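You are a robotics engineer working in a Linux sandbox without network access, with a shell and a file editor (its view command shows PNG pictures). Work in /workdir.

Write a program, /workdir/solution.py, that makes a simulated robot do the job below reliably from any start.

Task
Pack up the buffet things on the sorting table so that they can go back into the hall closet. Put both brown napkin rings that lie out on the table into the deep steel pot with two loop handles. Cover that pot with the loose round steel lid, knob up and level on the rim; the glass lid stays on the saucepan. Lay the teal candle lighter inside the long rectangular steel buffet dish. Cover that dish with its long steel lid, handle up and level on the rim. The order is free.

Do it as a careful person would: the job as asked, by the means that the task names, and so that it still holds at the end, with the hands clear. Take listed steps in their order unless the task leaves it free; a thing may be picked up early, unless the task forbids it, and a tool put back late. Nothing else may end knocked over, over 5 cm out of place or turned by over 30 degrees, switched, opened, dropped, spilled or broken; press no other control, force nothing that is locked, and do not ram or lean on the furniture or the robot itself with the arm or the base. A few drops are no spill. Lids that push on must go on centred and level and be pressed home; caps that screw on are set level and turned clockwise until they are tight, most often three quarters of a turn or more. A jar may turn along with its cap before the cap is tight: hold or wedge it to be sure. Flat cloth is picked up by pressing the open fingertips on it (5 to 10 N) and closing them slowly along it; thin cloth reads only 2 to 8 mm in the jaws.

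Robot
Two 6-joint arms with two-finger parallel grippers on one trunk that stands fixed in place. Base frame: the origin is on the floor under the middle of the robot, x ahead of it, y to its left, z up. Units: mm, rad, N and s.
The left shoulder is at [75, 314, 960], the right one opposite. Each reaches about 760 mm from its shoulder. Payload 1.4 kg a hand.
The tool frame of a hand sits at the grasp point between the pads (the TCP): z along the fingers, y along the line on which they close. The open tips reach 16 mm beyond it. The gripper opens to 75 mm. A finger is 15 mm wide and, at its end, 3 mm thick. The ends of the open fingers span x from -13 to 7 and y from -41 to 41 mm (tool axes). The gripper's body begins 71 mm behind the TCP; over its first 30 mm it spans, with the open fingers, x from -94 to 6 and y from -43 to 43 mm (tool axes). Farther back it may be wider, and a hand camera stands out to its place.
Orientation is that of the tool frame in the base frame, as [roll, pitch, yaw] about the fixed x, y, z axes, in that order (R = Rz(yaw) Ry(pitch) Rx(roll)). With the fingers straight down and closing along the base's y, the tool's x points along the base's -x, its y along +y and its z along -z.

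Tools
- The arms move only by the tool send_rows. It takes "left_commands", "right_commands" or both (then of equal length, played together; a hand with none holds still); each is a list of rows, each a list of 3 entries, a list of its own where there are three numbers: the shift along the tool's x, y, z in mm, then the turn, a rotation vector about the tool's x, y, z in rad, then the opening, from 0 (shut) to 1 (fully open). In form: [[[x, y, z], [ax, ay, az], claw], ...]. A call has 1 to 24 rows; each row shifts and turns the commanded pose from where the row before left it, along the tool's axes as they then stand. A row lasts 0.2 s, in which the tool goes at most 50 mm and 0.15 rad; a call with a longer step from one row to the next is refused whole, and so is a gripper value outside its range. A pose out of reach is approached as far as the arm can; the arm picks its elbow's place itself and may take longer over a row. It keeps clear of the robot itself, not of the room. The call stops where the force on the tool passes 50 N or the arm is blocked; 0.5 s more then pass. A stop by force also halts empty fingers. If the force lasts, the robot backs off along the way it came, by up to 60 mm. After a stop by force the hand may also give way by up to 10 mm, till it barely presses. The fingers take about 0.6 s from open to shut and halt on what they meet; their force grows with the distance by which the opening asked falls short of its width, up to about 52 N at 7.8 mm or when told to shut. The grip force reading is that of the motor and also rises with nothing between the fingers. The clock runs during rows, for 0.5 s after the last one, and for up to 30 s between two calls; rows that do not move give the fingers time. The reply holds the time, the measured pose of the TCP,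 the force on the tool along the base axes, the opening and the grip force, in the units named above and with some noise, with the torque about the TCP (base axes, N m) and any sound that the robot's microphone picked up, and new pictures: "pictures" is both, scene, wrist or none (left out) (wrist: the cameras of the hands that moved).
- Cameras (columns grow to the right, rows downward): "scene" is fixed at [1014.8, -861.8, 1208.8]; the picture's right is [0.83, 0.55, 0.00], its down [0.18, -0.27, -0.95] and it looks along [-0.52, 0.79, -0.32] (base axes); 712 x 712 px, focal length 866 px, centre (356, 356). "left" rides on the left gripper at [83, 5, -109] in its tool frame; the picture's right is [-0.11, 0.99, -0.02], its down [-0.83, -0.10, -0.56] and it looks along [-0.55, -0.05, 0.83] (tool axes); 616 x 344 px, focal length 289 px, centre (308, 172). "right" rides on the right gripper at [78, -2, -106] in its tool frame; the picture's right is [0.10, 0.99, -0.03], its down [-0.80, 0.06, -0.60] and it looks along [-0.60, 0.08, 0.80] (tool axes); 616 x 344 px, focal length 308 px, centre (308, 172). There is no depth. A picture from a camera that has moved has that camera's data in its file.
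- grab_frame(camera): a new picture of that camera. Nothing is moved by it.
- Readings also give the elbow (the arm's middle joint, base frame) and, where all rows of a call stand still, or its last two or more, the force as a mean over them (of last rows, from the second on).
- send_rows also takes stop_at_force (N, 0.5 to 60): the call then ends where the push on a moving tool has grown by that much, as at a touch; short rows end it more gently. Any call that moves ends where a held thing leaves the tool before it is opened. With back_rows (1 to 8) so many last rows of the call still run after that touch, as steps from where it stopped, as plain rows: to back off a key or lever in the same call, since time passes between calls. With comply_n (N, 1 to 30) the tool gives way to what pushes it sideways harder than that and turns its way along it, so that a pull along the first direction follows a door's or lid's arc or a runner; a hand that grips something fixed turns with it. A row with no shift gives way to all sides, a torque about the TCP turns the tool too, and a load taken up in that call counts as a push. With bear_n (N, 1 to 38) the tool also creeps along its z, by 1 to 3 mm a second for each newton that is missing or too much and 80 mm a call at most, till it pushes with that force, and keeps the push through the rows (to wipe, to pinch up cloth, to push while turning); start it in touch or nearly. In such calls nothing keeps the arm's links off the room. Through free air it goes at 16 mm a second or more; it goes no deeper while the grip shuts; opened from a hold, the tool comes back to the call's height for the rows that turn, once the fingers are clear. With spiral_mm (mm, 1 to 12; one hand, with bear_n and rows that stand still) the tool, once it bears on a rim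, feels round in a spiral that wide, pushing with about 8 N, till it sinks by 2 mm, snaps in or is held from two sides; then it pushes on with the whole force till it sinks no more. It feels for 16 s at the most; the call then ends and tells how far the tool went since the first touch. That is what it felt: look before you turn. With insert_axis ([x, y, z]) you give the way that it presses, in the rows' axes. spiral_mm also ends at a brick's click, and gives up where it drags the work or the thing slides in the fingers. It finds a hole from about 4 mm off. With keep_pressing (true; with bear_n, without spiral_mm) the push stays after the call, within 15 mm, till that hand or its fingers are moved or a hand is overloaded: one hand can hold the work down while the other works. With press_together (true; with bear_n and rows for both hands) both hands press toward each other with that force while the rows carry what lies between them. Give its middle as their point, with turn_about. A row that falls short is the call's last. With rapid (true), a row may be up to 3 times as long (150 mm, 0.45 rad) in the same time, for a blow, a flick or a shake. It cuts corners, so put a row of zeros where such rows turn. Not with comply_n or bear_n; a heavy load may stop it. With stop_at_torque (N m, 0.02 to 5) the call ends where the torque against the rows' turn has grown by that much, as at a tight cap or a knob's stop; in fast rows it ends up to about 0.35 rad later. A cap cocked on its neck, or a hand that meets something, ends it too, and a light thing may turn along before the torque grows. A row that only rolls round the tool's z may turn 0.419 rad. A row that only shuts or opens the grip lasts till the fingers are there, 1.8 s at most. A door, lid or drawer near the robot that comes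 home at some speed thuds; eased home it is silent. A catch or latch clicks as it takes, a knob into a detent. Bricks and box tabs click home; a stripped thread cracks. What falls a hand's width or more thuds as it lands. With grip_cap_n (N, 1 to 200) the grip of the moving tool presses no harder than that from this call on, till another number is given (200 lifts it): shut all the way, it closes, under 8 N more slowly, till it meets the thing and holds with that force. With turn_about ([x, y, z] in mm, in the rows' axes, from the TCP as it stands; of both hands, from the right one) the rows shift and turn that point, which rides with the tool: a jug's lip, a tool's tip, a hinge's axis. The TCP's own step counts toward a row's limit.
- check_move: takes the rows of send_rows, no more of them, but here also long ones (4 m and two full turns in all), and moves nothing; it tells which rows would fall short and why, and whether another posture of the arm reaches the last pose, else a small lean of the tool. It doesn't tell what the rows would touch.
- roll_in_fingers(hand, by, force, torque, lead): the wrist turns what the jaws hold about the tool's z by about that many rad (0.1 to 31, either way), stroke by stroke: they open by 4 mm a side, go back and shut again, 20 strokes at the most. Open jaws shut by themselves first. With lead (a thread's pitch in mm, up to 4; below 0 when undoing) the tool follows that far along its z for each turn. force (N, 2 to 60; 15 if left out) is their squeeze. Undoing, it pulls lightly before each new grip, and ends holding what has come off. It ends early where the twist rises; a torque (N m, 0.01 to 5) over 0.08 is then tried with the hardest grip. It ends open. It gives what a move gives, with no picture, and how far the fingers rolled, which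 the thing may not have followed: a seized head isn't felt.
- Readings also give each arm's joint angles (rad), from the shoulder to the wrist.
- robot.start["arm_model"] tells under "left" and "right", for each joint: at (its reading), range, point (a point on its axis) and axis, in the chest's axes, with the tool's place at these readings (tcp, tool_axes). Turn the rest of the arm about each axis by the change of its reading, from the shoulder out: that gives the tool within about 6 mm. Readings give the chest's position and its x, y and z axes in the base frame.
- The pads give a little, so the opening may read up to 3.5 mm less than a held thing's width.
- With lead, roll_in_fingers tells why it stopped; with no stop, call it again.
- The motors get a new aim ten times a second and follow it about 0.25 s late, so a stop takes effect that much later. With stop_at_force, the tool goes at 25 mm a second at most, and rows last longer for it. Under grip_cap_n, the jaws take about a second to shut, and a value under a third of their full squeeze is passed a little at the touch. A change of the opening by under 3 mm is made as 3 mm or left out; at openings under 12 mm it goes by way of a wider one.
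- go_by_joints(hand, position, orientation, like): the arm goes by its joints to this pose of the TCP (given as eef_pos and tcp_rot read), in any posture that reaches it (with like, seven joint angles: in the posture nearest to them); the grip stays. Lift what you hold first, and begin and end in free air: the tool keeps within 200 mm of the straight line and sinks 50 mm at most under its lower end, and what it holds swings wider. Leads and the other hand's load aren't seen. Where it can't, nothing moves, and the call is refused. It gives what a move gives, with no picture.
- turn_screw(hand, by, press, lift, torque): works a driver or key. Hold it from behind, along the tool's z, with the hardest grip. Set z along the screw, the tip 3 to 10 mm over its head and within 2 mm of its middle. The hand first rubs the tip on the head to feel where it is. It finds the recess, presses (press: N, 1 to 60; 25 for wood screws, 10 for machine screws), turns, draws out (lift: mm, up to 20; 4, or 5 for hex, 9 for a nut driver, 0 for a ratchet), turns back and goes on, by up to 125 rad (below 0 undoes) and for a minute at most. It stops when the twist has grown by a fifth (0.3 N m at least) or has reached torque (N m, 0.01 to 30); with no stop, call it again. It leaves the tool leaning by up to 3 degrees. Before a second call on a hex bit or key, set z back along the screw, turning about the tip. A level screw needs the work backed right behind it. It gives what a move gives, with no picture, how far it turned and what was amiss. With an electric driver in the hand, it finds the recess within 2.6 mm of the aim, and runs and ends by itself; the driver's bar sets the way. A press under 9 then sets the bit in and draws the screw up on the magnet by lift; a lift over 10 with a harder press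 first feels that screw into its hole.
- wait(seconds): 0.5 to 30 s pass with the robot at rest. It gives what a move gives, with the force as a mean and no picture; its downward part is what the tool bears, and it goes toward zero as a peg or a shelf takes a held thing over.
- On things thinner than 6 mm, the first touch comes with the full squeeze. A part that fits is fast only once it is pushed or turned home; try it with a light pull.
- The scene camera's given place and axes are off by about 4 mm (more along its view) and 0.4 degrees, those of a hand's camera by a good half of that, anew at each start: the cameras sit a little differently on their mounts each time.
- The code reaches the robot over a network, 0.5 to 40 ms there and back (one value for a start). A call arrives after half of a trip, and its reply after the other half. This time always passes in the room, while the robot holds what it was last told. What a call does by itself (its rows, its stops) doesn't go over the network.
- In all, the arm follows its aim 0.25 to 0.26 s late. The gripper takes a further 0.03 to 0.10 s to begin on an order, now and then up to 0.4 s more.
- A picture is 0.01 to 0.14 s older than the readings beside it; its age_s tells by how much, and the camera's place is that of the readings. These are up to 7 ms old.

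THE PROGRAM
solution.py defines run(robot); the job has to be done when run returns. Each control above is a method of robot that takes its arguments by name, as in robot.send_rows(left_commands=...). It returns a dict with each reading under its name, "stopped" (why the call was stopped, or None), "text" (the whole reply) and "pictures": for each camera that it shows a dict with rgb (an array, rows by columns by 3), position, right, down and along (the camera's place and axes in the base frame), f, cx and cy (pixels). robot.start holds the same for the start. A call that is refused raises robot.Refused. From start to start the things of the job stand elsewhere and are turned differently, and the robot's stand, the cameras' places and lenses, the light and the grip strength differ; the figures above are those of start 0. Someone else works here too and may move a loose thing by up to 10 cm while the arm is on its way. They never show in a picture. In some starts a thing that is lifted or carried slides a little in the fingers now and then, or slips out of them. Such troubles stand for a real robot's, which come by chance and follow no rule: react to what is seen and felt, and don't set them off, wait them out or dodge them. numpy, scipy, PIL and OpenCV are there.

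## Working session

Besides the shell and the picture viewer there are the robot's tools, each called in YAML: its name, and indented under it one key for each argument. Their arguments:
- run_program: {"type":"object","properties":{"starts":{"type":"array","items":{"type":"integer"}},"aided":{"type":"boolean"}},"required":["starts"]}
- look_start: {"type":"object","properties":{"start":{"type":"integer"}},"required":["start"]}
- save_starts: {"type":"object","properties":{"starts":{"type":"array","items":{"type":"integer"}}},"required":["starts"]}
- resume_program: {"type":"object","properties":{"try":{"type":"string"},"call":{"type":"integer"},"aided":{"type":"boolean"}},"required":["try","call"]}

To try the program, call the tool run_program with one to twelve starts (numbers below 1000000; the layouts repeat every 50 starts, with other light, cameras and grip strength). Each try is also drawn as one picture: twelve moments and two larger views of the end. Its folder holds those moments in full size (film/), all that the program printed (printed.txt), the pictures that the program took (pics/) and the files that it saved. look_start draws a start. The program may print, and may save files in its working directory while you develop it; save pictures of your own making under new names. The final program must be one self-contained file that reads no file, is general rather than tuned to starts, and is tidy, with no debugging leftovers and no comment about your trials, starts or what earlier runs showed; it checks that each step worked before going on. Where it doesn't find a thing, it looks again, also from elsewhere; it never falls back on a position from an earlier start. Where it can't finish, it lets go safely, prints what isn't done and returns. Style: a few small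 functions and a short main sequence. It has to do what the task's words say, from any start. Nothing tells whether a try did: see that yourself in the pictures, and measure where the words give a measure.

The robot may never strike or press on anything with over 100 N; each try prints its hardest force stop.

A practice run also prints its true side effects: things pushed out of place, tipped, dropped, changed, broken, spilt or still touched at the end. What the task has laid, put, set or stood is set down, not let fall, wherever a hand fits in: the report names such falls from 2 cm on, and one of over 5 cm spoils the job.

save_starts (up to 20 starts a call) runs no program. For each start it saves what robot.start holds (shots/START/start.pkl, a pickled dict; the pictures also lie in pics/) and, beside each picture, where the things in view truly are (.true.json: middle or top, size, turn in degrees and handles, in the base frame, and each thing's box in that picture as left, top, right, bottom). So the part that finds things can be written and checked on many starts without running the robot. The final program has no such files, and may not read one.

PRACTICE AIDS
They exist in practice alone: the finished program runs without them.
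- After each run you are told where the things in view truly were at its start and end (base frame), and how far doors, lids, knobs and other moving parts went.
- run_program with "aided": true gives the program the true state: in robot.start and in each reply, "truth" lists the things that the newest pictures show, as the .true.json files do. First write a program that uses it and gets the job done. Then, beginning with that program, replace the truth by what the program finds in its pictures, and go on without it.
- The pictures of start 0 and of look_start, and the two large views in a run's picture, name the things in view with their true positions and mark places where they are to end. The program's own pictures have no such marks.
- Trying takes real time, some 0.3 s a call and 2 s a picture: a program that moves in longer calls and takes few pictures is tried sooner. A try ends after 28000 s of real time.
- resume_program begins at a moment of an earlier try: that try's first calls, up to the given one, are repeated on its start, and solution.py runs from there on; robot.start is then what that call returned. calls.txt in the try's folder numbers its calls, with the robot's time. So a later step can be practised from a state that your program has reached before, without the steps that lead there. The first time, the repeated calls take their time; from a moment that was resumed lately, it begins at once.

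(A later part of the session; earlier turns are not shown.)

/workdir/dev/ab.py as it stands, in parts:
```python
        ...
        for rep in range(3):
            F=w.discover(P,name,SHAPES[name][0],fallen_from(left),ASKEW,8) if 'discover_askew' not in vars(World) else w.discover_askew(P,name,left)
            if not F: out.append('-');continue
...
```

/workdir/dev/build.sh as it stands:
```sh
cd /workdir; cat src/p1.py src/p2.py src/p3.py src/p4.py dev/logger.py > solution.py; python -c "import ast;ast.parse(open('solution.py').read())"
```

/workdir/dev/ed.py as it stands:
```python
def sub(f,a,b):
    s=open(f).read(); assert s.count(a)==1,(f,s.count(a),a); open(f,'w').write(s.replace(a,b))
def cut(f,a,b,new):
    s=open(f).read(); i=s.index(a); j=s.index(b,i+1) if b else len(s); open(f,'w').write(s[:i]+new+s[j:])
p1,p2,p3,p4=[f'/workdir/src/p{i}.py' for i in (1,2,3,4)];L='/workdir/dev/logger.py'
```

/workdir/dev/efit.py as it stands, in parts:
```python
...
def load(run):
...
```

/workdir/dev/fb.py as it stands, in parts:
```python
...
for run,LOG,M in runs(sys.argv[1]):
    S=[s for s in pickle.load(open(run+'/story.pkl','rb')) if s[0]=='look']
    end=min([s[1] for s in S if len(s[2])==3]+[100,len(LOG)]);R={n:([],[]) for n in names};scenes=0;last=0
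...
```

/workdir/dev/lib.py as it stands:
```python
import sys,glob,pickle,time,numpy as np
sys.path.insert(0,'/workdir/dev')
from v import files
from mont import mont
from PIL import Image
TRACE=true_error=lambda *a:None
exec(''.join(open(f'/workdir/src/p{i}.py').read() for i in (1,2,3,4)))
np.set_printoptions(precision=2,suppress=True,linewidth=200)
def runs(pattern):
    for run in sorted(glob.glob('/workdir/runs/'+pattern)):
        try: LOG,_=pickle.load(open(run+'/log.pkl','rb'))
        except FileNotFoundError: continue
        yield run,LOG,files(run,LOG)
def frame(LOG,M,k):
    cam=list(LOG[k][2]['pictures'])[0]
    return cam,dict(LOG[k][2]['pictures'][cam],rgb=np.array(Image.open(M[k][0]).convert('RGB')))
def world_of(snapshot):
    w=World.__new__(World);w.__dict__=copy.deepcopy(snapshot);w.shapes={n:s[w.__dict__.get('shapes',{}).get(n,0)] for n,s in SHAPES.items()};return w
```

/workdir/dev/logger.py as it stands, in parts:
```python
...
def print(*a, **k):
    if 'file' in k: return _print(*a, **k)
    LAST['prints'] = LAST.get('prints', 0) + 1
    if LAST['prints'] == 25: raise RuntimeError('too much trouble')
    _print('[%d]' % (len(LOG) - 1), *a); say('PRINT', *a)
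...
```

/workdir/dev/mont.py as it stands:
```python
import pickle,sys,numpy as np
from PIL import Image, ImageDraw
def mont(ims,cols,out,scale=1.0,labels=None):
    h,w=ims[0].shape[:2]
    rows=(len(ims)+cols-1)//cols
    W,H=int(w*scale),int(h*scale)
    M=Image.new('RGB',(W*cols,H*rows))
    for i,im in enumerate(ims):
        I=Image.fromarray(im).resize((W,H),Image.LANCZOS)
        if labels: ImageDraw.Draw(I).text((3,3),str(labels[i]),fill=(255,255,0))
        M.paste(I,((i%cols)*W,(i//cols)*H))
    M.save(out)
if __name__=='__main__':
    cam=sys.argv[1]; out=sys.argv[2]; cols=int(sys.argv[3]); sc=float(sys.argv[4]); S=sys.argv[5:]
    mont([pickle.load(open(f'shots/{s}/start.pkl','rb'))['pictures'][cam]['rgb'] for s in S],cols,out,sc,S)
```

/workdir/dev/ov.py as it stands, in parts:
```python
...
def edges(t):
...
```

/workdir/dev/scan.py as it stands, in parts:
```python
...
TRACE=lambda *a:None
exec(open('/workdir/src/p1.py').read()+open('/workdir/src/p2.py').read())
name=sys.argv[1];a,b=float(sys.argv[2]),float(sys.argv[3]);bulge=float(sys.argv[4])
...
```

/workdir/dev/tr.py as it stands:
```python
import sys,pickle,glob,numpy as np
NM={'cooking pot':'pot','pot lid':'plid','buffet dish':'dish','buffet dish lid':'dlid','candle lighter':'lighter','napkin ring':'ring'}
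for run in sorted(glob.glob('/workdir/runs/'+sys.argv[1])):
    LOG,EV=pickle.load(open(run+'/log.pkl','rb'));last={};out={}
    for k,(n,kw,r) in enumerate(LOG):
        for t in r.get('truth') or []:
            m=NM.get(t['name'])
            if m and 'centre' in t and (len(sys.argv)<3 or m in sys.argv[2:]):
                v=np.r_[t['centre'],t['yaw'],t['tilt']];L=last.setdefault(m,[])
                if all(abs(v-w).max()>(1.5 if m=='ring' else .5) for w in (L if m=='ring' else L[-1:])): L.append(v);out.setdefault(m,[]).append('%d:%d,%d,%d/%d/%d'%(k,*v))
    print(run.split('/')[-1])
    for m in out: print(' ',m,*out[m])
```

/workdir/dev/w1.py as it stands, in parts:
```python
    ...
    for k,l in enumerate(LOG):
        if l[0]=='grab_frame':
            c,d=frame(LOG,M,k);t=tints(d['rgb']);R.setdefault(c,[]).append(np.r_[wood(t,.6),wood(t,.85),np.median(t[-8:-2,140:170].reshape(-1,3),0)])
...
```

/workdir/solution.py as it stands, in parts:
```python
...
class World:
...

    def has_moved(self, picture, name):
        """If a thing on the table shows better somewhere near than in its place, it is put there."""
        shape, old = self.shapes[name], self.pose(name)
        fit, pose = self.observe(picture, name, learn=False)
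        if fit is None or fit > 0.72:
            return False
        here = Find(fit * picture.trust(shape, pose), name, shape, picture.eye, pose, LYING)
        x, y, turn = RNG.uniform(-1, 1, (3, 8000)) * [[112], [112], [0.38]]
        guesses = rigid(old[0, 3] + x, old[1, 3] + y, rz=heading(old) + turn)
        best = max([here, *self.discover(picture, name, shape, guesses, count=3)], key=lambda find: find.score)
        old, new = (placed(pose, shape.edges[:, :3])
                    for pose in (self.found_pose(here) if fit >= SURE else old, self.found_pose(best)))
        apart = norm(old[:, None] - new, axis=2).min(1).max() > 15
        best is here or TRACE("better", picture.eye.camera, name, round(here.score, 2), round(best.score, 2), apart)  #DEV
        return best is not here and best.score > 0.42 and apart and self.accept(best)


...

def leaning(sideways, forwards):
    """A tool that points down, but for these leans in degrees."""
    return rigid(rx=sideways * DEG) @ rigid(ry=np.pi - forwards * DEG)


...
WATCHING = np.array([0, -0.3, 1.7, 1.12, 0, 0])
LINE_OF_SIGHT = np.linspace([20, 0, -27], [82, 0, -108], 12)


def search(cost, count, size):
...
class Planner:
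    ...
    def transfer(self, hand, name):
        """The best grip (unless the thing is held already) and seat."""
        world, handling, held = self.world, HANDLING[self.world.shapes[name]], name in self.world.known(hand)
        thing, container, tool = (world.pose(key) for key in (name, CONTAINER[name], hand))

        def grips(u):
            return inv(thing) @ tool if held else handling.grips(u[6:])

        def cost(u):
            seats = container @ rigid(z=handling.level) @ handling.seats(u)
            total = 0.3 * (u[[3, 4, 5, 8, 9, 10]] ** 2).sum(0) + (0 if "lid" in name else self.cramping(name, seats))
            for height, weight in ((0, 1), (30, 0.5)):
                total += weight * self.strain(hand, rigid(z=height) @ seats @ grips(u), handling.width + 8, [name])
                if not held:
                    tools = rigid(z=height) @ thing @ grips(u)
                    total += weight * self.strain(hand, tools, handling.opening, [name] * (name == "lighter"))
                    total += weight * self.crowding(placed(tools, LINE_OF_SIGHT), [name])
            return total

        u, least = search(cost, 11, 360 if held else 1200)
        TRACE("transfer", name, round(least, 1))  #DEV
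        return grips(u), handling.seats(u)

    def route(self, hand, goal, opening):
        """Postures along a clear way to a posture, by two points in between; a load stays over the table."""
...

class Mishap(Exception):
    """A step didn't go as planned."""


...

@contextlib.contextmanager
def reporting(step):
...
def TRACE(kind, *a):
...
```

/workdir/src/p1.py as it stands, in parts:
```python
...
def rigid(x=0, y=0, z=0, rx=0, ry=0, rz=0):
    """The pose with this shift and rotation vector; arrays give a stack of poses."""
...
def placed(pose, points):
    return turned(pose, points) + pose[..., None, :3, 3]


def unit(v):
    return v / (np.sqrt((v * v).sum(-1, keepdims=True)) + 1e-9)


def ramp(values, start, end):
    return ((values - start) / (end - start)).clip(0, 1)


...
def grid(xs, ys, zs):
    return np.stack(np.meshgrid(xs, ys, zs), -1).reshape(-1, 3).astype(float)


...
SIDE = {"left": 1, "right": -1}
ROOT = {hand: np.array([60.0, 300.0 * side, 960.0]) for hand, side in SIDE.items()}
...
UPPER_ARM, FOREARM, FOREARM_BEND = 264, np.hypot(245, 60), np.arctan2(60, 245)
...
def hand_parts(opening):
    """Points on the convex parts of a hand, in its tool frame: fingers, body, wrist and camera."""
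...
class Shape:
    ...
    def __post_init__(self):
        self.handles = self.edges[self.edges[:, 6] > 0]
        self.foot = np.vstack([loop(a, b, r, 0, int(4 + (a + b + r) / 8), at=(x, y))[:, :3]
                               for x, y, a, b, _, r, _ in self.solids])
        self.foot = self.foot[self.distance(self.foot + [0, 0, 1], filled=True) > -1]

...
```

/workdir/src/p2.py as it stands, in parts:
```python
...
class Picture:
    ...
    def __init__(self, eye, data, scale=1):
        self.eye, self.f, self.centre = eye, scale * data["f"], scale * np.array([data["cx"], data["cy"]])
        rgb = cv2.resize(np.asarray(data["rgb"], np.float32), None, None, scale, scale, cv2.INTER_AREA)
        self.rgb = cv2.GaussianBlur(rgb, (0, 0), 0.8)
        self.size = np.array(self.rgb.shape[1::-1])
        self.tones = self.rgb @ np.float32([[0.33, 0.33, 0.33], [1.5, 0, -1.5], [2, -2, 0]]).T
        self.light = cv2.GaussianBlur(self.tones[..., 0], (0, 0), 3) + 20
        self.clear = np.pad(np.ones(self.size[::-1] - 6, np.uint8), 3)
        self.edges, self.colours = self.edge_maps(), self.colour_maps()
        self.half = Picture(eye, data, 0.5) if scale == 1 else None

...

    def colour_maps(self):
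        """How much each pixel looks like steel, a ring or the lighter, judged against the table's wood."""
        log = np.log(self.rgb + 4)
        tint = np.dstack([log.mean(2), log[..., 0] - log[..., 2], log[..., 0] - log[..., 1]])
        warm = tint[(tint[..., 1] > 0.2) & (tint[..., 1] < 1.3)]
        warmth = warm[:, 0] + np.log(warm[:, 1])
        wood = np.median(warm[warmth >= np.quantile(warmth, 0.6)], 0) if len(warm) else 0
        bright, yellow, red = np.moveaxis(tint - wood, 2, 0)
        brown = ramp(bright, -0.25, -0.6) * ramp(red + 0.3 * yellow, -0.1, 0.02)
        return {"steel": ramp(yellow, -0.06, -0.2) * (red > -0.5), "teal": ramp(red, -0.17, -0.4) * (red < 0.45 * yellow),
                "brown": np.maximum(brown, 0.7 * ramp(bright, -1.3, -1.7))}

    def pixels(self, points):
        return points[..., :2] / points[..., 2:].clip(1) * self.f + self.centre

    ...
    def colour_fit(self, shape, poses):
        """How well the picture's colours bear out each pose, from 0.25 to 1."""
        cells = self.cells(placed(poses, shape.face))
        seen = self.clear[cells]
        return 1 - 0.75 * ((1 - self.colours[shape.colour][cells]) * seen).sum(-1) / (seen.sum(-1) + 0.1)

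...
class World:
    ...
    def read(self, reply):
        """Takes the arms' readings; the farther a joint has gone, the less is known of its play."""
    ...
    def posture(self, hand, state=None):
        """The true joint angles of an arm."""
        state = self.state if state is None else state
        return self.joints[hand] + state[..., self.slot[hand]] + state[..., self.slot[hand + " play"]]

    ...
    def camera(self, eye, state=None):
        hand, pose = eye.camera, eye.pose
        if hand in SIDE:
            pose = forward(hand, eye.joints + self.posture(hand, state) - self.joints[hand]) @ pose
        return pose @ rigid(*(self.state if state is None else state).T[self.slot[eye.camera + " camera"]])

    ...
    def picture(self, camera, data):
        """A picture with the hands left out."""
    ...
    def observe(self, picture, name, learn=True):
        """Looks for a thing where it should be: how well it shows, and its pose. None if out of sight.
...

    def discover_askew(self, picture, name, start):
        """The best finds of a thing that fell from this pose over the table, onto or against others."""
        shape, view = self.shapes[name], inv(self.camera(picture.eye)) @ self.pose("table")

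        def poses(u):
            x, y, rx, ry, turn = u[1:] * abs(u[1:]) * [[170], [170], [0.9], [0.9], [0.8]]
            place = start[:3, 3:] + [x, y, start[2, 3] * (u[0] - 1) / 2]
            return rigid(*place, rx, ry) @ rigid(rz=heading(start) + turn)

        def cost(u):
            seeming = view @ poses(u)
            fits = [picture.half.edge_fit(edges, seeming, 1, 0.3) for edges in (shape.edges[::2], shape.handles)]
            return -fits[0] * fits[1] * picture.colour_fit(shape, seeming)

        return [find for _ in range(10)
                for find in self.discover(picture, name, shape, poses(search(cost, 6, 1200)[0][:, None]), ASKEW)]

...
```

```bash
cd /workdir/dev && cat fb.py && cat > w2.py <<'E'
"""colour fit at true poses vs elsewhere for several wood quantiles"""
from lib import *
import lib,re,inspect
src=open('/workdir/src/p2.py').read();i=src.index('    def colour_maps');j=src.index('    def pixels')
import textwrap
def variant(q):
    g=dict(vars(lib));exec(textwrap.dedent(re.sub(r'warmth, 0\.\d+','warmth, %g'%q,src[i:j])),g);return g['colour_maps']
Q=[.6,.85,.93];V=[variant(q) for q in Q];R={};A={}
for run,LOG,M in runs('01[014]_start*'):
    for s in [x for x in pickle.load(open(run+'/story.pkl','rb')) if x[0]=='look'][::3]:
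        _,k,cams,needed,snap=s;w=world_of(snap)
        for i,c in enumerate(cams):
            if k+i>=len(LOG) or LOG[k+i][0]!='grab_frame':continue
            P=w.picture(*frame(LOG,M,k+i));n=needed[0]
            if n in w.lost: continue
            fit,pose=w.observe(P,n,learn=False)
            if not fit or fit<.5: continue
            row=[];area=[]
            for v in V: P.colours=v(P);row.append(P.colour_fit(w.shapes[n],pose));area.append(P.colours[w.shapes[n].colour][P.clear>0].mean())
            R.setdefault((n.strip(' 12'),c=='scene'),[]).append(row+area)
for k,v in sorted(R.items()): v=np.array(v);print(k,len(v),'min',v.min(0)[:3],'q10',np.quantile(v,.1,0)[:3],'med',np.median(v,0)[:3],'area',v.mean(0)[3:])
E
time python w2.py
```

```text
"""find benchmark: fb.py 'glob' name..."""
from lib import *
from rp import truths,err
names=sys.argv[2:];ims=[];lab=[]
for run,LOG,M in runs(sys.argv[1]):
    S=[s for s in pickle.load(open(run+'/story.pkl','rb')) if s[0]=='look']
    end=min([s[1] for s in S if len(s[2])==3]+[100,len(LOG)]);R={n:([],[]) for n in names};scenes=0;last=0
    for k in range(1,end):
        if LOG[k][0]=='send_rows': last=k;continue
        cam,d=frame(LOG,M,k);scenes+=cam=='scene'
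        if cam=='scene' and scenes>1: continue
        w=world_of(next(s for s in S+[(0,999,0,0,S[-1][4])] if s[1]>=k)[4]);w.lost=set(SHAPES);w.read(LOG[last][2]);P=w.picture(cam,d);T=truths(LOG,0)
        for n in names:
            good,bad=[0],[(0,None)]
            for h in ([cam] if cam in SIDE else SIDE):
                for f in w.discover(P,n,SHAPES[n][0],within_reach(h)):
                    t=w.twin();t.accept(f);e=err(t,T,n)
                    if norm(e[:2])<45 and ('ring' in n or 'pot' in n or abs(e[3])<15): good.append(f.score)
                    else: bad.append((f.score,f))
            R[n][0].append(max(good));s,f=max(bad,key=lambda b:b[0]);R[n][1].append(s)
            if s>.46:
                im=d['rgb'].copy()
                for u in P.pixels(P.outline(f.shape.edges,f.seeming)[0]): cv2.circle(im,tuple(np.int32(u.clip(-999,999))),1,(255,0,255),-1)
                ims.append((s,cv2.resize(im,(616,344)),'%s %d %s %.2f'%(run[-2:],k,n,s)))
    for n in names: print(run[-11:],n,'true',np.sort(R[n][0])[::-1][:6],'false',np.sort(R[n][1])[::-1][:3])
ims=sorted(ims,key=lambda i:-i[0])[:9]
if ims: mont([i[1] for i in ims],3,'/workdir/dev/m2.png',.8,[i[2] for i in ims])
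('dish', False) 66 min [0.26 0.54 0.89] q10 [0.33 0.95 0.96] med [0.85 1.   1.  ] area [0.42 0.68 0.71]
('dish', True) 50 min [0.9  0.91 0.91] q10 [0.92 0.98 0.97] med [1. 1. 1.] area [0.64 0.69 0.69]
('dish lid', False) 52 min [0.25 0.89 0.89] q10 [0.53 0.95 0.96] med [1. 1. 1.] area [0.56 0.66 0.67]
('dish lid', True) 45 min [0.44 0.77 0.76] q10 [0.77 0.86 0.86] med [0.92 0.94 0.94] area [0.66 0.69 0.69]
('lighter', False) 58 min [0.47 0.56 0.51] q10 [0.6  0.66 0.65] med [0.94 0.96 0.95] area [0.04 0.05 0.05]
('lighter', True) 3 min [0.57 0.58 0.58] q10 [0.65 0.65 0.65] med [0.94 0.94 0.94] area [0.01 0.01 0.01]
('pot', False) 72 min [0.26 0.59 0.82] q10 [0.43 0.91 0.93] med [0.85 1.   1.  ] area [0.36 0.71 0.76]
('pot', True) 60 min [0.9 0.9 0.9] q10 [0.95 0.95 0.95] med [1. 1. 1.] area [0.65 0.69 0.7 ]
('pot lid', False) 63 min [0.28 0.78 0.88] q10 [0.68 0.97 0.97] med [0.97 1.   1.  ] area [0.48 0.66 0.69]
('pot lid', True) 59 min [0.83 0.88 0.86] q10 [0.89 0.97 0.97] med [1. 1. 1.] area [0.65 0.7  0.7 ]
('ring', False) 69 min [0.42 0.38 0.26] q10 [0.72 0.65 0.48] med [0.91 0.95 0.94] area [0.13 0.15 0.15]
('ring', True) 43 min [0.82 0.89 0.94] q10 [0.95 0.95 0.96] med [0.99 0.99 1.  ] area [0.07 0.07 0.08]
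real	2m17.289s
user	2m15.818s
sys	0m0.512s
```

```bash
cd /workdir/dev && (time python fb.py '01[01]_start*' 'ring 1' 'pot lid' 'dish lid' > /tmp/fb_old.txt) 2>&1 | grep real & 
sleep 5; cd /workdir/dev && python - <<'E'
from ed import *
sub(p2,'np.quantile(warmth, 0.6)','np.quantile(warmth, 0.88)')
sub(p2,'ramp(red + 0.3 * yellow, -0.1, 0.02)','ramp(red + 0.3 * yellow, -0.14, -0.02)')
E
python fb.py '01[01]_start*' 'ring 1' 'pot lid' 'dish lid' > /tmp/fb_new.txt; wait; paste -d'|' <(cut -c1-90 /tmp/fb_old.txt | sed 's/ 0\.  */ /g; s/0\././g') <(cut -d'[' -f2- /tmp/fb_new.txt| sed 's/ 0\.  */ /g; s/0\././g') | sort -k2,3 -s
```

```text
real	4m56.959s
010_start55 dish lid true [.68 .61 .49 .   ] false [.53 .43 .43]|.67 .63 .5  .   ] false [.51 .47 .43]
010_start57 dish lid true [.74 .56 .54 .37 .  ] false [.46 .41 .38]|.73 .59 .56 .53 .  ] false [.48 .47 .46]
010_start61 dish lid true [.66 .54 .49 .48 .36 ] false [.44 .43 .38]|.69 .66 .59 .5  .48 .45] false [.45 .44 .43]
010_start63 dish lid true [.67 .64 .62 .53 .38 ] false [.45 .44 .4 ]|.76 .64 .64 .54 .4  ] false [.44 .44 .44]
010_start64 dish lid true [.66 .52 .   .  ] false [.54 .49 .41]|.66 .51 .   .  ] false [.55 .49 .42]
010_start66 dish lid true [.69 .62 .   .  ] false [.5  .44 .43]|.69 .62 .   .  ] false [.5  .46 .45]
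011_start50 dish lid true [.72 .56 .56 .56 .44 ] false [.54 .52 .47]|.72 .57 .56 .46 .  ] false [.52 .49 .47]
011_start51 dish lid true [.7  .66 .5  .49 .  ] false [.5  .4  .39]|.7  .64 .58 .5  .49 ] false [.5 .4 ]
011_start57 dish lid true [.74 .58 .55 .55 .  ] false [.41 .41 .4 ]|.74 .58 .56 .55 .  ] false [.44 .43 .43]
011_start66 dish lid true [.71 .61 .52 .   ] false [.46 .43 .42]|.71 .62 .52 .   ] false [.46 .44 .41]
011_start67 dish lid true [.64 .63 .   .  ] false [.49 .48 .48]|.65 .63 .6  .   ] false [.5  .49 .49]
011_start69 dish lid true [.62 .54 .   .  ] false [.45 .44 .4 ]|.68 .64 .55 .52 .  ] false [.48 .44 .43]
010_start55 pot lid true [.75 .72 .59 .46 .  ] false [.38 .  ]|.75 .72 .59 .   ] false [.45 .38 ]
010_start57 pot lid true [.81 .77 .75 .69 .51 ] false [.36 .  ]|.79 .77 .75 .69 .5  ] false [0 0 0]
010_start61 pot lid true [.78 .76 .71 .68 .68 .68] false [0 0 0]|.79 .78 .77 .73 .69 .69] false [0 0 0]
010_start63 pot lid true [.77 .71 .71 .51 .  ] false [0 0 0]|.77 .71 .7  .52 .  ] false [0 0 0]
010_start64 pot lid true [.8  .75 .7  .68 .55 .5 ] false [0 0 0]|.81 .76 .72 .71 .68 .53] false [0 0 0]
010_start66 pot lid true [.81 .72 .71 .62 .6  ] false [.4 . ]|.81 .77 .72 .62 .6  .45] false [.41 .39 ]
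011_start50 pot lid true [.77 .69 .68 .   ] false [.46 .45 ]|.76 .73 .67 .   ] false [.44 .  ]
011_start51 pot lid true [.72 .72 .71 .66 .64 ] false [.51 .46 ]|.77 .73 .71 .68 .64 ] false [.51 .49 ]
011_start57 pot lid true [.79 .76 .76 .66 .  ] false [0 0 0]|.78 .76 .76 .65 .  ] false [0 0 0]
011_start66 pot lid true [.71 .71 .66 .5  .  ] false [0 0 0]|.79 .77 .71 .5  .  ] false [.4 . ]
011_start67 pot lid true [.75 .74 .58 .   ] false [.39 .  ]|.74 .73 .73 .   ] false [.41 .  ]
011_start69 pot lid true [.78 .76 .74 .66 .54 ] false [.36 .  ]|.79 .77 .73 .66 .53 ] false [0 0 0]
010_start55 ring 1 true [.64 .59 .59 .58 .58 .56] false [.59 .52 ]|.7  .62 .58 .58 .57 .56] false [.57 .56 ]
010_start57 ring 1 true [.67 .65 .65 .62 .58 .58] false [.38 .  ]|.68 .67 .66 .66 .66 .64] false [0 0 0]
010_start61 ring 1 true [.7  .7  .69 .68 .66 .66] false [0 0 0]|.7  .69 .68 .68 .66 .66] false [0 0 0]
010_start63 ring 1 true [.64 .59 .59 .59 .57 .54] false [.37 .  ]|.66 .64 .63 .63 .55 .54] false [0 0 0]
010_start64 ring 1 true [.65 .65 .65 .64 .59 .57] false [0 0 0]|.69 .68 .62 .59 .59 .58] false [0 0 0]
010_start66 ring 1 true [.68 .67 .65 .64 .61 .6 ] false [0 0 0]|.68 .68 .66 .66 .6  .6 ] false [0 0 0]
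011_start50 ring 1 true [.56 .54 .54 .53 .52 .51] false [.63 .  ]|.62 .61 .59 .58 .56 .5 ] false [.65 .  ]
011_start51 ring 1 true [.67 .67 .66 .64 .64 .63] false [.36 .  ]|.71 .68 .67 .65 .65 .64] false [.37 .  ]
011_start57 ring 1 true [.69 .64 .63 .62 .62 .57] false [0 0 0]|.69 .66 .66 .66 .63 .59] false [0 0 0]
011_start66 ring 1 true [.7  .66 .61 .59 .54 .53] false [0 0 0]|.71 .7  .67 .65 .6  .6 ] false [0 0 0]
011_start67 ring 1 true [.65 .59 .59 .59 .59 .59] false [0 0 0]|.67 .66 .64 .63 .61 .61] false [0 0 0]
011_start69 ring 1 true [.65 .62 .6  .6  .6  .59] false [0 0 0]|.65 .64 .64 .63 .62 .6 ] false [0 0 0]
```

View /workdir/dev/m2.png

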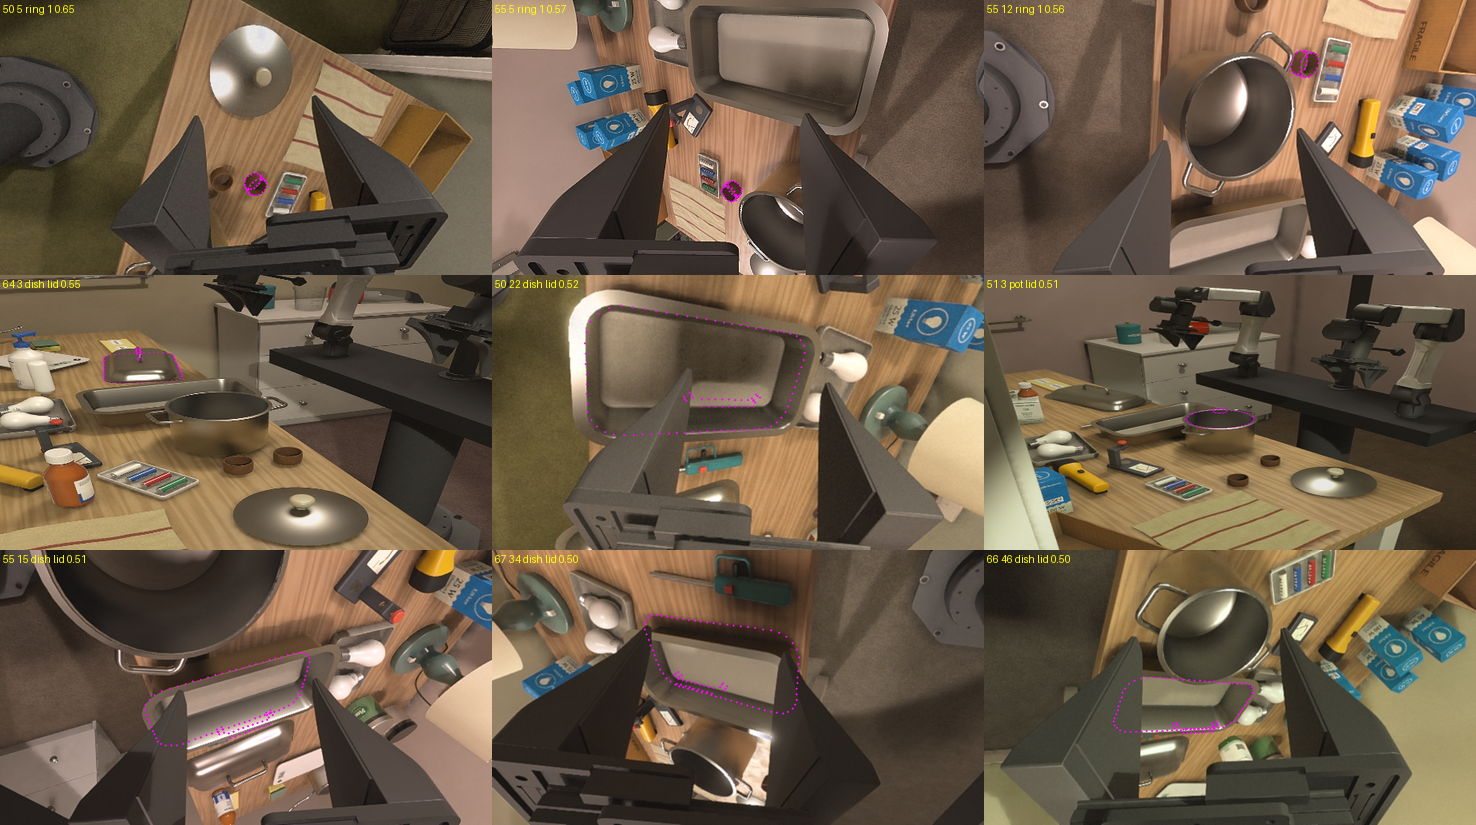

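```bash
cd /workdir/dev && sed -i "s/if 'discover_askew' not in vars(World) else/if sys.argv[1:] else/" ab.py && (python ab.py > /tmp/a1.txt & python ab.py x > /tmp/a2.txt; wait; paste -d'|' /tmp/a1.txt <(cut -d' ' -f4- /tmp/a2.txt))
```

```text
53 199 dish lid 0.61(5/-0) 0.62(5/-0) 0.61(5/-0) 3.0s|lid 0.61(5/-0) 0.61(5/-0) 0.61(5/-0) 0.8s
53 227 dish lid 0.53(7/-0) 0.53(5/-1) 0.53(5/-1) 2.8s|lid 0.53(6/-1) 0.53(5/-1) 0.53(5/-1) 0.7s
53 262 dish lid 0.57(5/-0) 0.58(5/-0) 0.58(5/-0) 2.9s|lid 0.57(5/-0) 0.58(5/-0) 0.57(5/-0) 0.8s
52 270 dish lid 0.58(4/1) 0.58(4/1) 0.58(4/1) 2.9s|lid 0.58(4/1) 0.58(4/1) 0.58(4/1) 0.9s
52 314 dish lid 0.48(3/-0) 0.48(3/-0) 0.50(3/-1) 2.9s|lid - - 0.48(3/-0) 1.0s
52 354 dish lid 0.53(4/5) 0.54(4/0) 0.54(4/5) 2.9s|lid 0.53(4/5) 0.54(4/5) 0.56(47/-1) 1.0s
52 381 dish lid 0.53(9/-1) 0.51(9/-1) 0.53(9/-1) 2.8s|lid 0.54(10/-1) 0.53(3/1) 0.51(9/-1) 1.0s
52 401 dish lid 0.53(3/1) 0.55(43/-3) 0.40(90/12) 2.9s|lid 0.58(44/-6) 0.56(5/-13) 0.58(44/-4) 1.0s
68 243 dish lid 0.66(13/-0) 0.66(13/-0) 0.66(13/-0) 2.8s|lid 0.66(13/-0) 0.66(13/-0) 0.66(13/-0) 0.5s
68 339 pot lid 0.67(7/-0) 0.66(7/-0) 0.66(7/-0) 2.4s|lid 0.67(7/-0) 0.70(7/-0) 0.66(7/-0) 0.9s
68 354 pot lid - - - 1.2s|lid - - - 0.0s
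100 515 pot lid 0.49(137/-41) 0.48(142/-39) 0.43(145/-41) 2.2s|lid 0.62(11/-0) 0.58(11/-0) 0.62(11/-0) 0.6s
52 534 pot lid - - 0.43(226/-35) 1.6s|lid - - - 0.2s
53 452 pot lid 0.64(5/-1) 0.63(5/-1) 0.62(5/-1) 2.4s|lid 0.62(5/-1) 0.61(5/-1) 0.62(6/-1) 0.8s
68 166 lighter 0.77(158/-50) 0.67(120/-51) 0.79(157/-50) 2.5s|0.64(11/-4) 0.66(21/-7) 0.67(16/-7) 0.8s
100 176 lighter - - - 2.5s|0.71(40/49) 0.68(34/49) 0.63(43/59) 0.7s
```

```bash
cd /workdir/dev && python - <<'E'
from ed import *
cut(p2,'    def discover_askew','    def has_moved','')
sub(p1,'        self.handles = self.edges[self.edges[:, 6] > 0]\n','')
sub(p3,'''        TRACE("transfer", name, round(least, 1))  #DEV
''','''        TRACE("transfer", name, round(least, 1))  #DEV
        if least > UNSAFE:
            raise Mishap(f"there is no safe way to move the {name}")
''')
s=open(p3).read();i=s.index('class Mishap');j=s.index('@contextlib.contextmanager');blk=s[i:j];s=s[:i]+s[j:]
s=s.replace('def leaning(',blk+'def leaning(');s=s.replace('LINE_OF_SIGHT = np.linspace([20, 0, -27], [82, 0, -108], 12)\n','LINE_OF_SIGHT = np.linspace([20, 0, -27], [82, 0, -108], 12)\nUNSAFE = 80     # a plan that costs more would run into something\n');open(p3,'w').write(s)
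E
cd ..; sh dev/build.sh; grep -n "handles" solution.py
```

```text
(no output)
```

run_program:
  starts: [56,58,60,62,65,59]
  aided: true

```text
start 56: the program ran to its end; ended at 467 s after 270 calls; force stops 0; side effects: none; picture: runs/015_start56/film.png
truly, at the start (base frame, mm): 
truly, at the end (base frame, mm): pot lid middle [558.0, 61.0, 939.0], turned -60.0 degrees; cooking pot middle [559.0, 62.0, 853.0], turned -16.0 degrees; buffet dish lid middle [579.0, -156.0, 895.0], turned 178.0 degrees; buffet dish middle [582.0, -154.0, 824.0], turned -3.0 degrees
truly, parts that move: battery tester button slides from 0 (shut) to 8 (open) mm: -0 at the start, -0 to -0 on the way, -0 at the end; flashlight switch slides from 0 (shut) to 12 (open) mm: 0 at the start, 0 to 0 on the way, 0 at the end; lighter safety catch slides from 0 (shut) to 8 (open) mm: 0 at the start, 0 to 0 on the way, 0 at the end; lighter trigger slides from 0 (shut) to 8 (open) mm: -0 at the start, -0 to -0 on the way, -0 at the end; twenty-five watt bulb carton lid turns from 0 (shut) to 160 (open) degrees: 0.8 at the start, 0.8 to 0.8 on the way, 0.8 at the end
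[261] moved pot  true-est [ 3.1  4.9 -3.1] yaw -1.3 tilt 0/0.0
[270] All packed.
[270] cpu 101 mem 478

start 58: the program ran to its end; ended at 546 s after 304 calls; force stops 0; side effects: none; picture: runs/015_start58/film.png
truly, at the start (base frame, mm): 
truly, at the end (base frame, mm): pot lid middle [493.0, 81.0, 953.0], turned -119.0 degrees; cooking pot middle [493.0, 82.0, 866.0], turned -8.0 degrees; buffet dish lid middle [527.0, -105.0, 909.0], turned -179.0 degrees; buffet dish middle [527.0, -105.0, 838.0], turned 0.0 degrees
truly, parts that move: battery tester button slides from 0 (shut) to 8 (open) mm: -0 at the start, -0 to -0 on the way, -0 at the end; cream cleanser flip lid turns from 0 (shut) to 150 (open) degrees: -0 at the start, -0 to -0 on the way, -0 at the end; lighter safety catch slides from 0 (shut) to 8 (open) mm: 0 at the start, 0 to 0 on the way, 0 at the end; lighter trigger slides from 0 (shut) to 8 (open) mm: -0 at the start, -0 to -0 on the way, -0 at the end; kitchen scale tare button slides from 0 (shut) to 2 (open) mm: -0 at the start, -0 to -0 on the way, -0 at the end; flashlight switch slides from 0 (shut) to 12 (open) mm: 0 at the start, 0 to 0 on the way, 0 at the end
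[8] moved pot 
[234] pot lid: the pot lid is not between the fingers
[285] moved pot  true-est [-13.2  -5.6   0.9] yaw 0.8 tilt 0/0.0
[288] moved pot  true-est [-21.5   9.6   1. ] yaw 18.3 tilt 0/0.0
[295] moved pot  true-est [-8.1  2.3  1.1] yaw 0.5 tilt 0/0.0
[299] moved pot  true-est [-11.4   1.6   1.2] yaw 0.4 tilt 0/0.0
[304] All packed.
[304] cpu 122 mem 458

start 60: the program ran to its end; ended at 457 s after 264 calls; force stops 0; side effects: none; picture: runs/015_start60/film.png
truly, at the start (base frame, mm): 
truly, at the end (base frame, mm): pot lid middle [543.0, 82.0, 942.0], turned -91.0 degrees; cooking pot middle [543.0, 83.0, 855.0], turned 8.0 degrees; buffet dish lid middle [562.0, -119.0, 898.0], turned 176.0 degrees; buffet dish middle [562.0, -119.0, 827.0], turned -4.0 degrees
truly, parts that move: meter pointer turns from 0 (shut) to 70 (open) degrees: 0 at the start, 0 to 0 on the way, 0 at the end; battery tester button slides from 0 (shut) to 8 (open) mm: -0 at the start, -0 to -0 on the way, -0 at the end; lighter safety catch slides from 0 (shut) to 8 (open) mm: 0 at the start, 0 to 0 on the way, 0 at the end; lighter trigger slides from 0 (shut) to 8 (open) mm: -0 at the start, -0 to -0 on the way, -0 at the end; flashlight switch slides from 0 (shut) to 12 (open) mm: 0 at the start, 0 to 0 on the way, 0 at the end; kitchen scale tare button slides from 0 (shut) to 2 (open) mm: -0 at the start, -0 to -0 on the way, -0 at the end
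[264] All packed.
[264] cpu 99 mem 461

start 62: the program ran to its end; ended at 460 s after 264 calls; force stops 0; side effects: none; picture: runs/015_start62/film.png
truly, at the start (base frame, mm): 
truly, at the end (base frame, mm): pot lid middle [579.0, 99.0, 956.0], turned 24.0 degrees; cooking pot middle [579.0, 99.0, 870.0], turned -17.0 degrees; buffet dish lid middle [599.0, -103.0, 912.0], turned -2.0 degrees; buffet dish middle [598.0, -105.0, 841.0], turned -1.0 degrees; junior shampoo bottle flip lid middle [569.0, -595.0, 1009.0], turned to -0.0 degrees (shut 0.0, open 150.0); junior shampoo bottle middle [569.0, -595.0, 906.0], turned -45.0 degrees
truly, parts that move: battery tester button slides from 0 (shut) to 8 (open) mm: -0 at the start, -0 to -0 on the way, -0 at the end; meter pointer turns from 0 (shut) to 70 (open) degrees: 0 at the start, 0 to 0 on the way, 0 at the end; junior shampoo bottle flip lid turns from 0 (shut) to 150 (open) degrees: -0 at the start, -0 to -0 on the way, -0 at the end; flashlight switch slides from 0 (shut) to 12 (open) mm: 0 at the start, 0 to 0 on the way, 0 at the end; lighter trigger slides from 0 (shut) to 8 (open) mm: -0 at the start, -0 to -0 on the way, -0 at the end; lighter safety catch slides from 0 (shut) to 8 (open) mm: 0 at the start, 0 to 0 on the way, 0 at the end; kitchen scale tare button slides from 0 (shut) to 2 (open) mm: -0 at the start, -0 to -0 on the way, -0 at the end
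[264] All packed.
[264] cpu 105 mem 481

start 65: the program ran to its end; ended at 482 s after 273 calls; force stops 0; side effects: none; picture: runs/015_start65/film.png
truly, at the start (base frame, mm): 
truly, at the end (base frame, mm): pot lid middle [577.0, 78.0, 945.0], turned 69.0 degrees; cooking pot middle [576.0, 77.0, 858.0], turned -6.0 degrees; buffet dish lid middle [580.0, -125.0, 901.0], turned 178.0 degrees; buffet dish middle [578.0, -126.0, 830.0], turned -2.0 degrees
truly, parts that move: battery tester button slides from 0 (shut) to 8 (open) mm: -0 at the start, -0 to -0 on the way, -0 at the end; flashlight switch slides from 0 (shut) to 12 (open) mm: 0 at the start, 0 to 0 on the way, 0 at the end; lighter safety catch slides from 0 (shut) to 8 (open) mm: 0 at the start, 0 to 0 on the way, 0 at the end; lighter trigger slides from 0 (shut) to 8 (open) mm: -0 at the start, -0 to -0 on the way, -0 at the end; soap dispenser pump slides from 0 (shut) to 13 (open) mm: -0 at the start, -0 to -0 on the way, -0 at the end; kitchen scale tare button slides from 0 (shut) to 2 (open) mm: -0 at the start, -0 to -0 on the way, -0 at the end
[14] moved ring 2 
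[18] moved ring 2 
[273] All packed.
[273] cpu 103 mem 472

start 59: the program ran to its end; ended at 477 s after 270 calls; force stops 0; side effects: none; picture: runs/015_start59/film.png
truly, at the start (base frame, mm): napkin ring middle [558.0, 160.0, 810.0], turned -26.0 degrees; napkin ring middle [660.0, 176.0, 810.0], turned -89.0 degrees; pot lid middle [554.0, 316.0, 823.0], turned -14.0 degrees; cooking pot middle [563.0, 30.0, 858.0], turned -12.0 degrees; candle lighter middle [570.0, -338.0, 807.0], turned 1.0 degrees; buffet dish lid middle [516.0, -542.0, 836.0], turned 84.0 degrees; buffet dish middle [588.0, -177.0, 830.0], turned -5.0 degrees; lighter safety catch middle [536.0, -325.0, 820.0], slid to 0.0 (shut 0.0, open 8.0); lighter trigger middle [533.0, -346.0, 807.0], slid to -0.0 (shut 0.0, open 8.0); medicine bottle middle [741.0, -434.0, 865.0], turned -179.0 degrees; lid middle [741.0, -434.0, 927.0], turned -179.0 degrees; forty-five watt bulb middle [828.0, -276.0, 823.0], turned 177.0 degrees; battery middle [800.0, 182.0, 808.0], turned -95.0 degrees; battery middle [798.0, 155.0, 808.0], turned -95.0 degrees; small tray middle [797.0, 140.0, 803.0], turned -95.0 degrees; battery middle [796.0, 128.0, 808.0], turned -95.0 degrees
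truly, at the end (base frame, mm): pot lid middle [568.0, 28.0, 944.0], turned -89.0 degrees; cooking pot middle [566.0, 31.0, 858.0], turned -14.0 degrees; buffet dish lid middle [586.0, -178.0, 901.0], turned 175.0 degrees; buffet dish middle [588.0, -177.0, 830.0], turned -5.0 degrees
truly, parts that move: lighter safety catch slides from 0 (shut) to 8 (open) mm: 0 at the start, 0 to 0 on the way, 0 at the end; lighter trigger slides from 0 (shut) to 8 (open) mm: -0 at the start, -0 to -0 on the way, -0 at the end; battery tester button slides from 0 (shut) to 8 (open) mm: -0 at the start, -0 to -0 on the way, -0 at the end; flashlight switch slides from 0 (shut) to 12 (open) mm: 0 at the start, 0 to 0 on the way, 0 at the end; kitchen scale tare button slides from 0 (shut) to 2 (open) mm: -0 at the start, -0 to -0 on the way, -0 at the end
[270] All packed.
[270] cpu 99 mem 482
```

```bash
cd /workdir && awk -F'[][ ]' '$2>=268' runs/015_start58/trace.txt | grep -v "sent\|miss\|route\|chk" | cut -c1-200; echo; awk -F'[][ ]' '$2>=255' runs/015_start56/trace.txt | grep -v "sent\|miss\|route\|chk" | cut -c1-200; python dev/tr.py '015_start5[68]' pot plid; python dev/v.py 015_start58 284-285 287 294 298 302 015_start56 260-261 263
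```

```text
[268 474s]    measure pot {'right': 0.55, 'scene': 0.44} [0.99, 0.99, 0.99, 0.91, 0.92, 0.91] [0.2, 0.0]
[268 474s] LOOK pot True  true-est [-7.4 -2.4  1. ] yaw -1.1 tilt 0/0.1
[268 474s]    measure pot lid {'right': 0.76, 'scene': 0.53, 'left': 0.65} [1.91, 1.93, 1.91, 1.86, 1.85, 1.89] [0.3, 0.2, 0.5]
[268 474s] LOOK pot lid True  true-est [-8.2 -3.1  1.6] yaw -1.0 tilt 0/0.4
[281 500s] better scene pot 0.3 0.39 True
[281 500s]    measure pot {'scene': 0.31, 'left': 0.68} [1.12, 1.12, 1.06, 1.06] [0.7, 0.7]
[281 500s]    measure pot lid {'left': 0.78, 'scene': 0.53} [1.3, 1.3, 1.25, 1.25] [0.6, 0.5]
[281 500s] LOOK pot lid True  true-est [-8.  -1.4  0.6] yaw -0.1 tilt 0/0.6
[281 500s] placed pot lid [  0.3  -1.  122.3] tilt 0.7 yaw 68.6
[285 508s] better right pot 0.37 0.37 False
[285 508s] better scene pot 0.38 0.48 True
[285 508s]    measure pot {'right': 0.48, 'scene': 0.46} [0.93, 0.89, 0.87, 0.84] [2.2, 0.2]
[285 508s] PRINT moved pot  true-est [-13.2  -5.6   0.9] yaw 0.8 tilt 0/0.0
[288 511s] better scene pot 0.46 0.47 True
[288 511s]    measure pot {'scene': 0.48} [0.47, 0.47, 0.42, 0.42] [0.2]
[288 511s] PRINT moved pot  true-est [-21.5   9.6   1. ] yaw 18.3 tilt 0/0.0
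[291 513s]    measure dish {'right': 0.72} [0.71] [1.3]
[291 513s]    measure dish lid {'right': 0.75, 'scene': 0.23} [1.19, 1.19, 1.14, 1.14] [0.1, 0.4]
[291 513s] LOOK dish lid True  true-est [-6.9  0.7  2.7] yaw 0.4 tilt 0/0.3
[291 513s] placed dish lid [ 0.  -0.1 63.8] tilt 0.3 yaw 0.0
[295 523s] better left pot 0.33 0.63 True
[295 523s]    measure pot {'left': 0.63, 'scene': 0.29} [1.07, 0.9, 1.02, 1.02] [0.3, 0.7]
[295 523s] PRINT moved pot  true-est [-8.1  2.3  1.1] yaw 0.5 tilt 0/0.0
[299 531s] better scene pot 0.42 0.5 True
[299 531s]    measure pot {'scene': 0.43, 'left': 0.54} [0.94, 0.98, 0.93, 0.92] [0.8, 1.9]
[299 531s] PRINT moved pot  true-est [-11.4   1.6   1.2] yaw 0.4 tilt 0/0.0
[303 540s] better scene pot 0.3 0.4 True
[303 540s]    measure pot {'left': 0.66, 'scene': 0.28} [1.1, 1.09, 1.04, 1.05] [1.2, 0.5]
[303 540s]    measure pot lid {'left': 0.76, 'scene': 0.52} [1.27, 1.27, 1.21, 1.21] [0.6, 0.4]
[303 540s] LOOK pot lid True  true-est [-9.  -1.   0.3] yaw 0.8 tilt 0/1.2
[303 540s] placed pot lid [ -0.1  -0.4 122.9] tilt 1.2 yaw 68.6
[304 546s] PRINT All packed.
[304 546s] PRINT cpu 122 mem 458

[257 431s]    measure pot {'scene': 0.57, 'left': 0.67} [1.21, 1.23, 1.19, 1.16] [0.0, 2.3]
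[257 431s]    measure pot lid {'left': 0.78, 'scene': 0.73} [1.49] [1.4, 0.7]
[257 431s] LOOK pot lid True  true-est [ 0.9  1.2 -4.2] yaw -85.8 tilt 2/2.4
[257 431s] placed pot lid [ -0.2  -0.3 121.8] tilt 2.3 yaw 42.1
[261 442s] better right pot 0.47 0.5 True
[261 442s]    measure pot {'scene': 0.45, 'right': 0.68} [1.04, 1.12, 1.09, 1.11] [0.8, 1.1]
[261 442s] PRINT moved pot  true-est [ 3.1  4.9 -3.1] yaw -1.3 tilt 0/0.0
[265 451s]    measure dish {'scene': 0.46, 'right': 0.8} [1.24, 1.25, 1.24, 1.19] [0.8, 5.8]
[265 451s]    measure dish lid {'right': 0.82, 'scene': 0.67} [1.48] [0.1, 0.8]
[265 451s] LOOK dish lid True  true-est [1.3 0.8 0.1] yaw 0.4 tilt 0/0.4
[265 451s] placed dish lid [ 0.2  0.2 61.2] tilt 0.6 yaw -0.1
[269 462s]    measure pot {'left': 0.65, 'scene': 0.57} [1.22, 1.15, 1.06, 1.07] [2.0, 0.2]
[269 462s]    measure pot lid {'left': 0.75, 'scene': 0.71} [1.45] [1.0, 1.8]
[269 462s] LOOK pot lid True  true-est [ 2.1  3.7 -3.6] yaw -86.3 tilt 2/2.5
[269 462s] placed pot lid [ -0.1   1.  121.3] tilt 2.6 yaw 42.0
[270 467s] PRINT All packed.
[270 467s] PRINT cpu 101 mem 478
015_start56
  plid 64:559,429,818/-88/0 232:558,428,818/-88/0 233:557,428,851/-88/0 237:560,89,984/-75/6 241:559,63,961/-60/0 245:559,60,951/-59/6 246:560,60,944/-60/6 247:560,62,944/-60/6 248:559,61,939/-60/1 250:558,61,939/-60/2
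  pot 64:558,61,853/-16/0 248:559,62,853/-16/0
015_start58
  plid 108:452,445,831/-83/0 234:452,448,831/-84/0 256:452,447,831/-84/0 257:451,447,865/-84/0 261:476,118,993/-125/1 265:494,82,973/-119/0 269:493,79,968/-119/6 270:492,80,957/-120/6 271:494,84,957/-120/6 272:494,82,954/-119/1 273:493,82,954/-119/1 274:493,81,953/-119/0
  pot 108:493,82,866/-8/0
```

View /workdir/dev/m1.png

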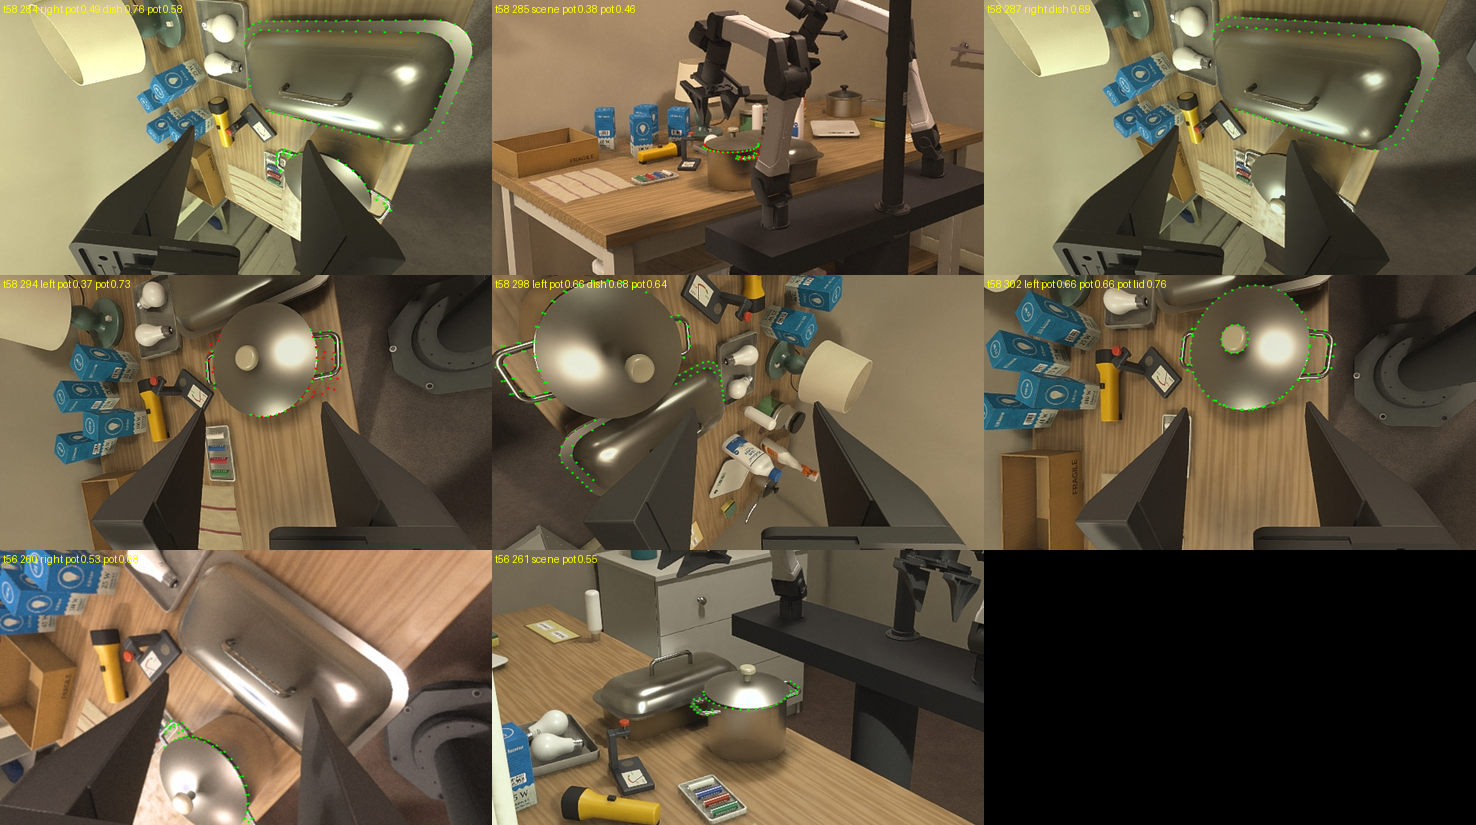

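```bash
cd /workdir/dev && cat > am.py <<'E'
from lib import *
def arm_parts(hand, joints):
    shoulder = rigid(*ROOT[hand], rz=joints[0]) @ rigid(20, ry=joints[1])
    elbow = shoulder @ rigid(z=UPPER_ARM, ry=joints[2] - np.pi / 2)
    chain = np.vstack([ROOT[hand] - [0, 0, 60], shoulder[:3, 3], placed(elbow, np.array([[0, 0, 0], [55, 0, 60], [245, 0, 60]]))])
    ball = 42 * unit(grid([-1, 0, 1], [-1, 0, 1], [-1, 0, 1]))
    return [np.vstack([a + ball, b + ball]) for a, b in zip(chain, chain[1:])]
ims=[];labs=[]
for pat,ks in (('015_start58',[285,303]),('011_start51',[3]),('015_start60',[200]),('015_start62',[150]),('015_start65',[120])):
  for run,LOG,M in runs(pat):
    S=[s for s in pickle.load(open(run+'/story.pkl','rb')) if s[0]=='look']
    for k in ks:
        s=min(S,key=lambda s:abs(s[1]-k));w=world_of(s[4]);c,d=frame(LOG,M,s[1]+len(s[2])-1);P=w.picture(c,d);im=d['rgb'].copy();print(pat,d['position'])
        parts=[p for h in SIDE for p in arm_parts(h,w.posture(h))]+[placed(w.pose(h),p) for h in SIDE for p in hand_parts(w.opening[h])]+[grid([-20,20],[-20,20],[900,1700])]
        for p in parts: cv2.polylines(im,[cv2.convexHull(P.pixels(placed(inv(w.camera(P.eye)),p)).astype(np.int32))],True,(0,255,0),1)
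        ims.append(im);labs.append(pat)
mont(ims,3,'/workdir/dev/m1.png',.7,labs)
E
python am.py
```

```text
015_start58 [-1246.8  1463.1  1539.1]
015_start58 [-1246.8  1463.1  1539.1]
011_start51 [1244.1 1027.3 1546.8]
015_start60 [ 606.7 1018.5 1202. ]
015_start62 [ 901.3  848.2 1325.1]
015_start65 [ 741.2  885.1 1426.5]
```

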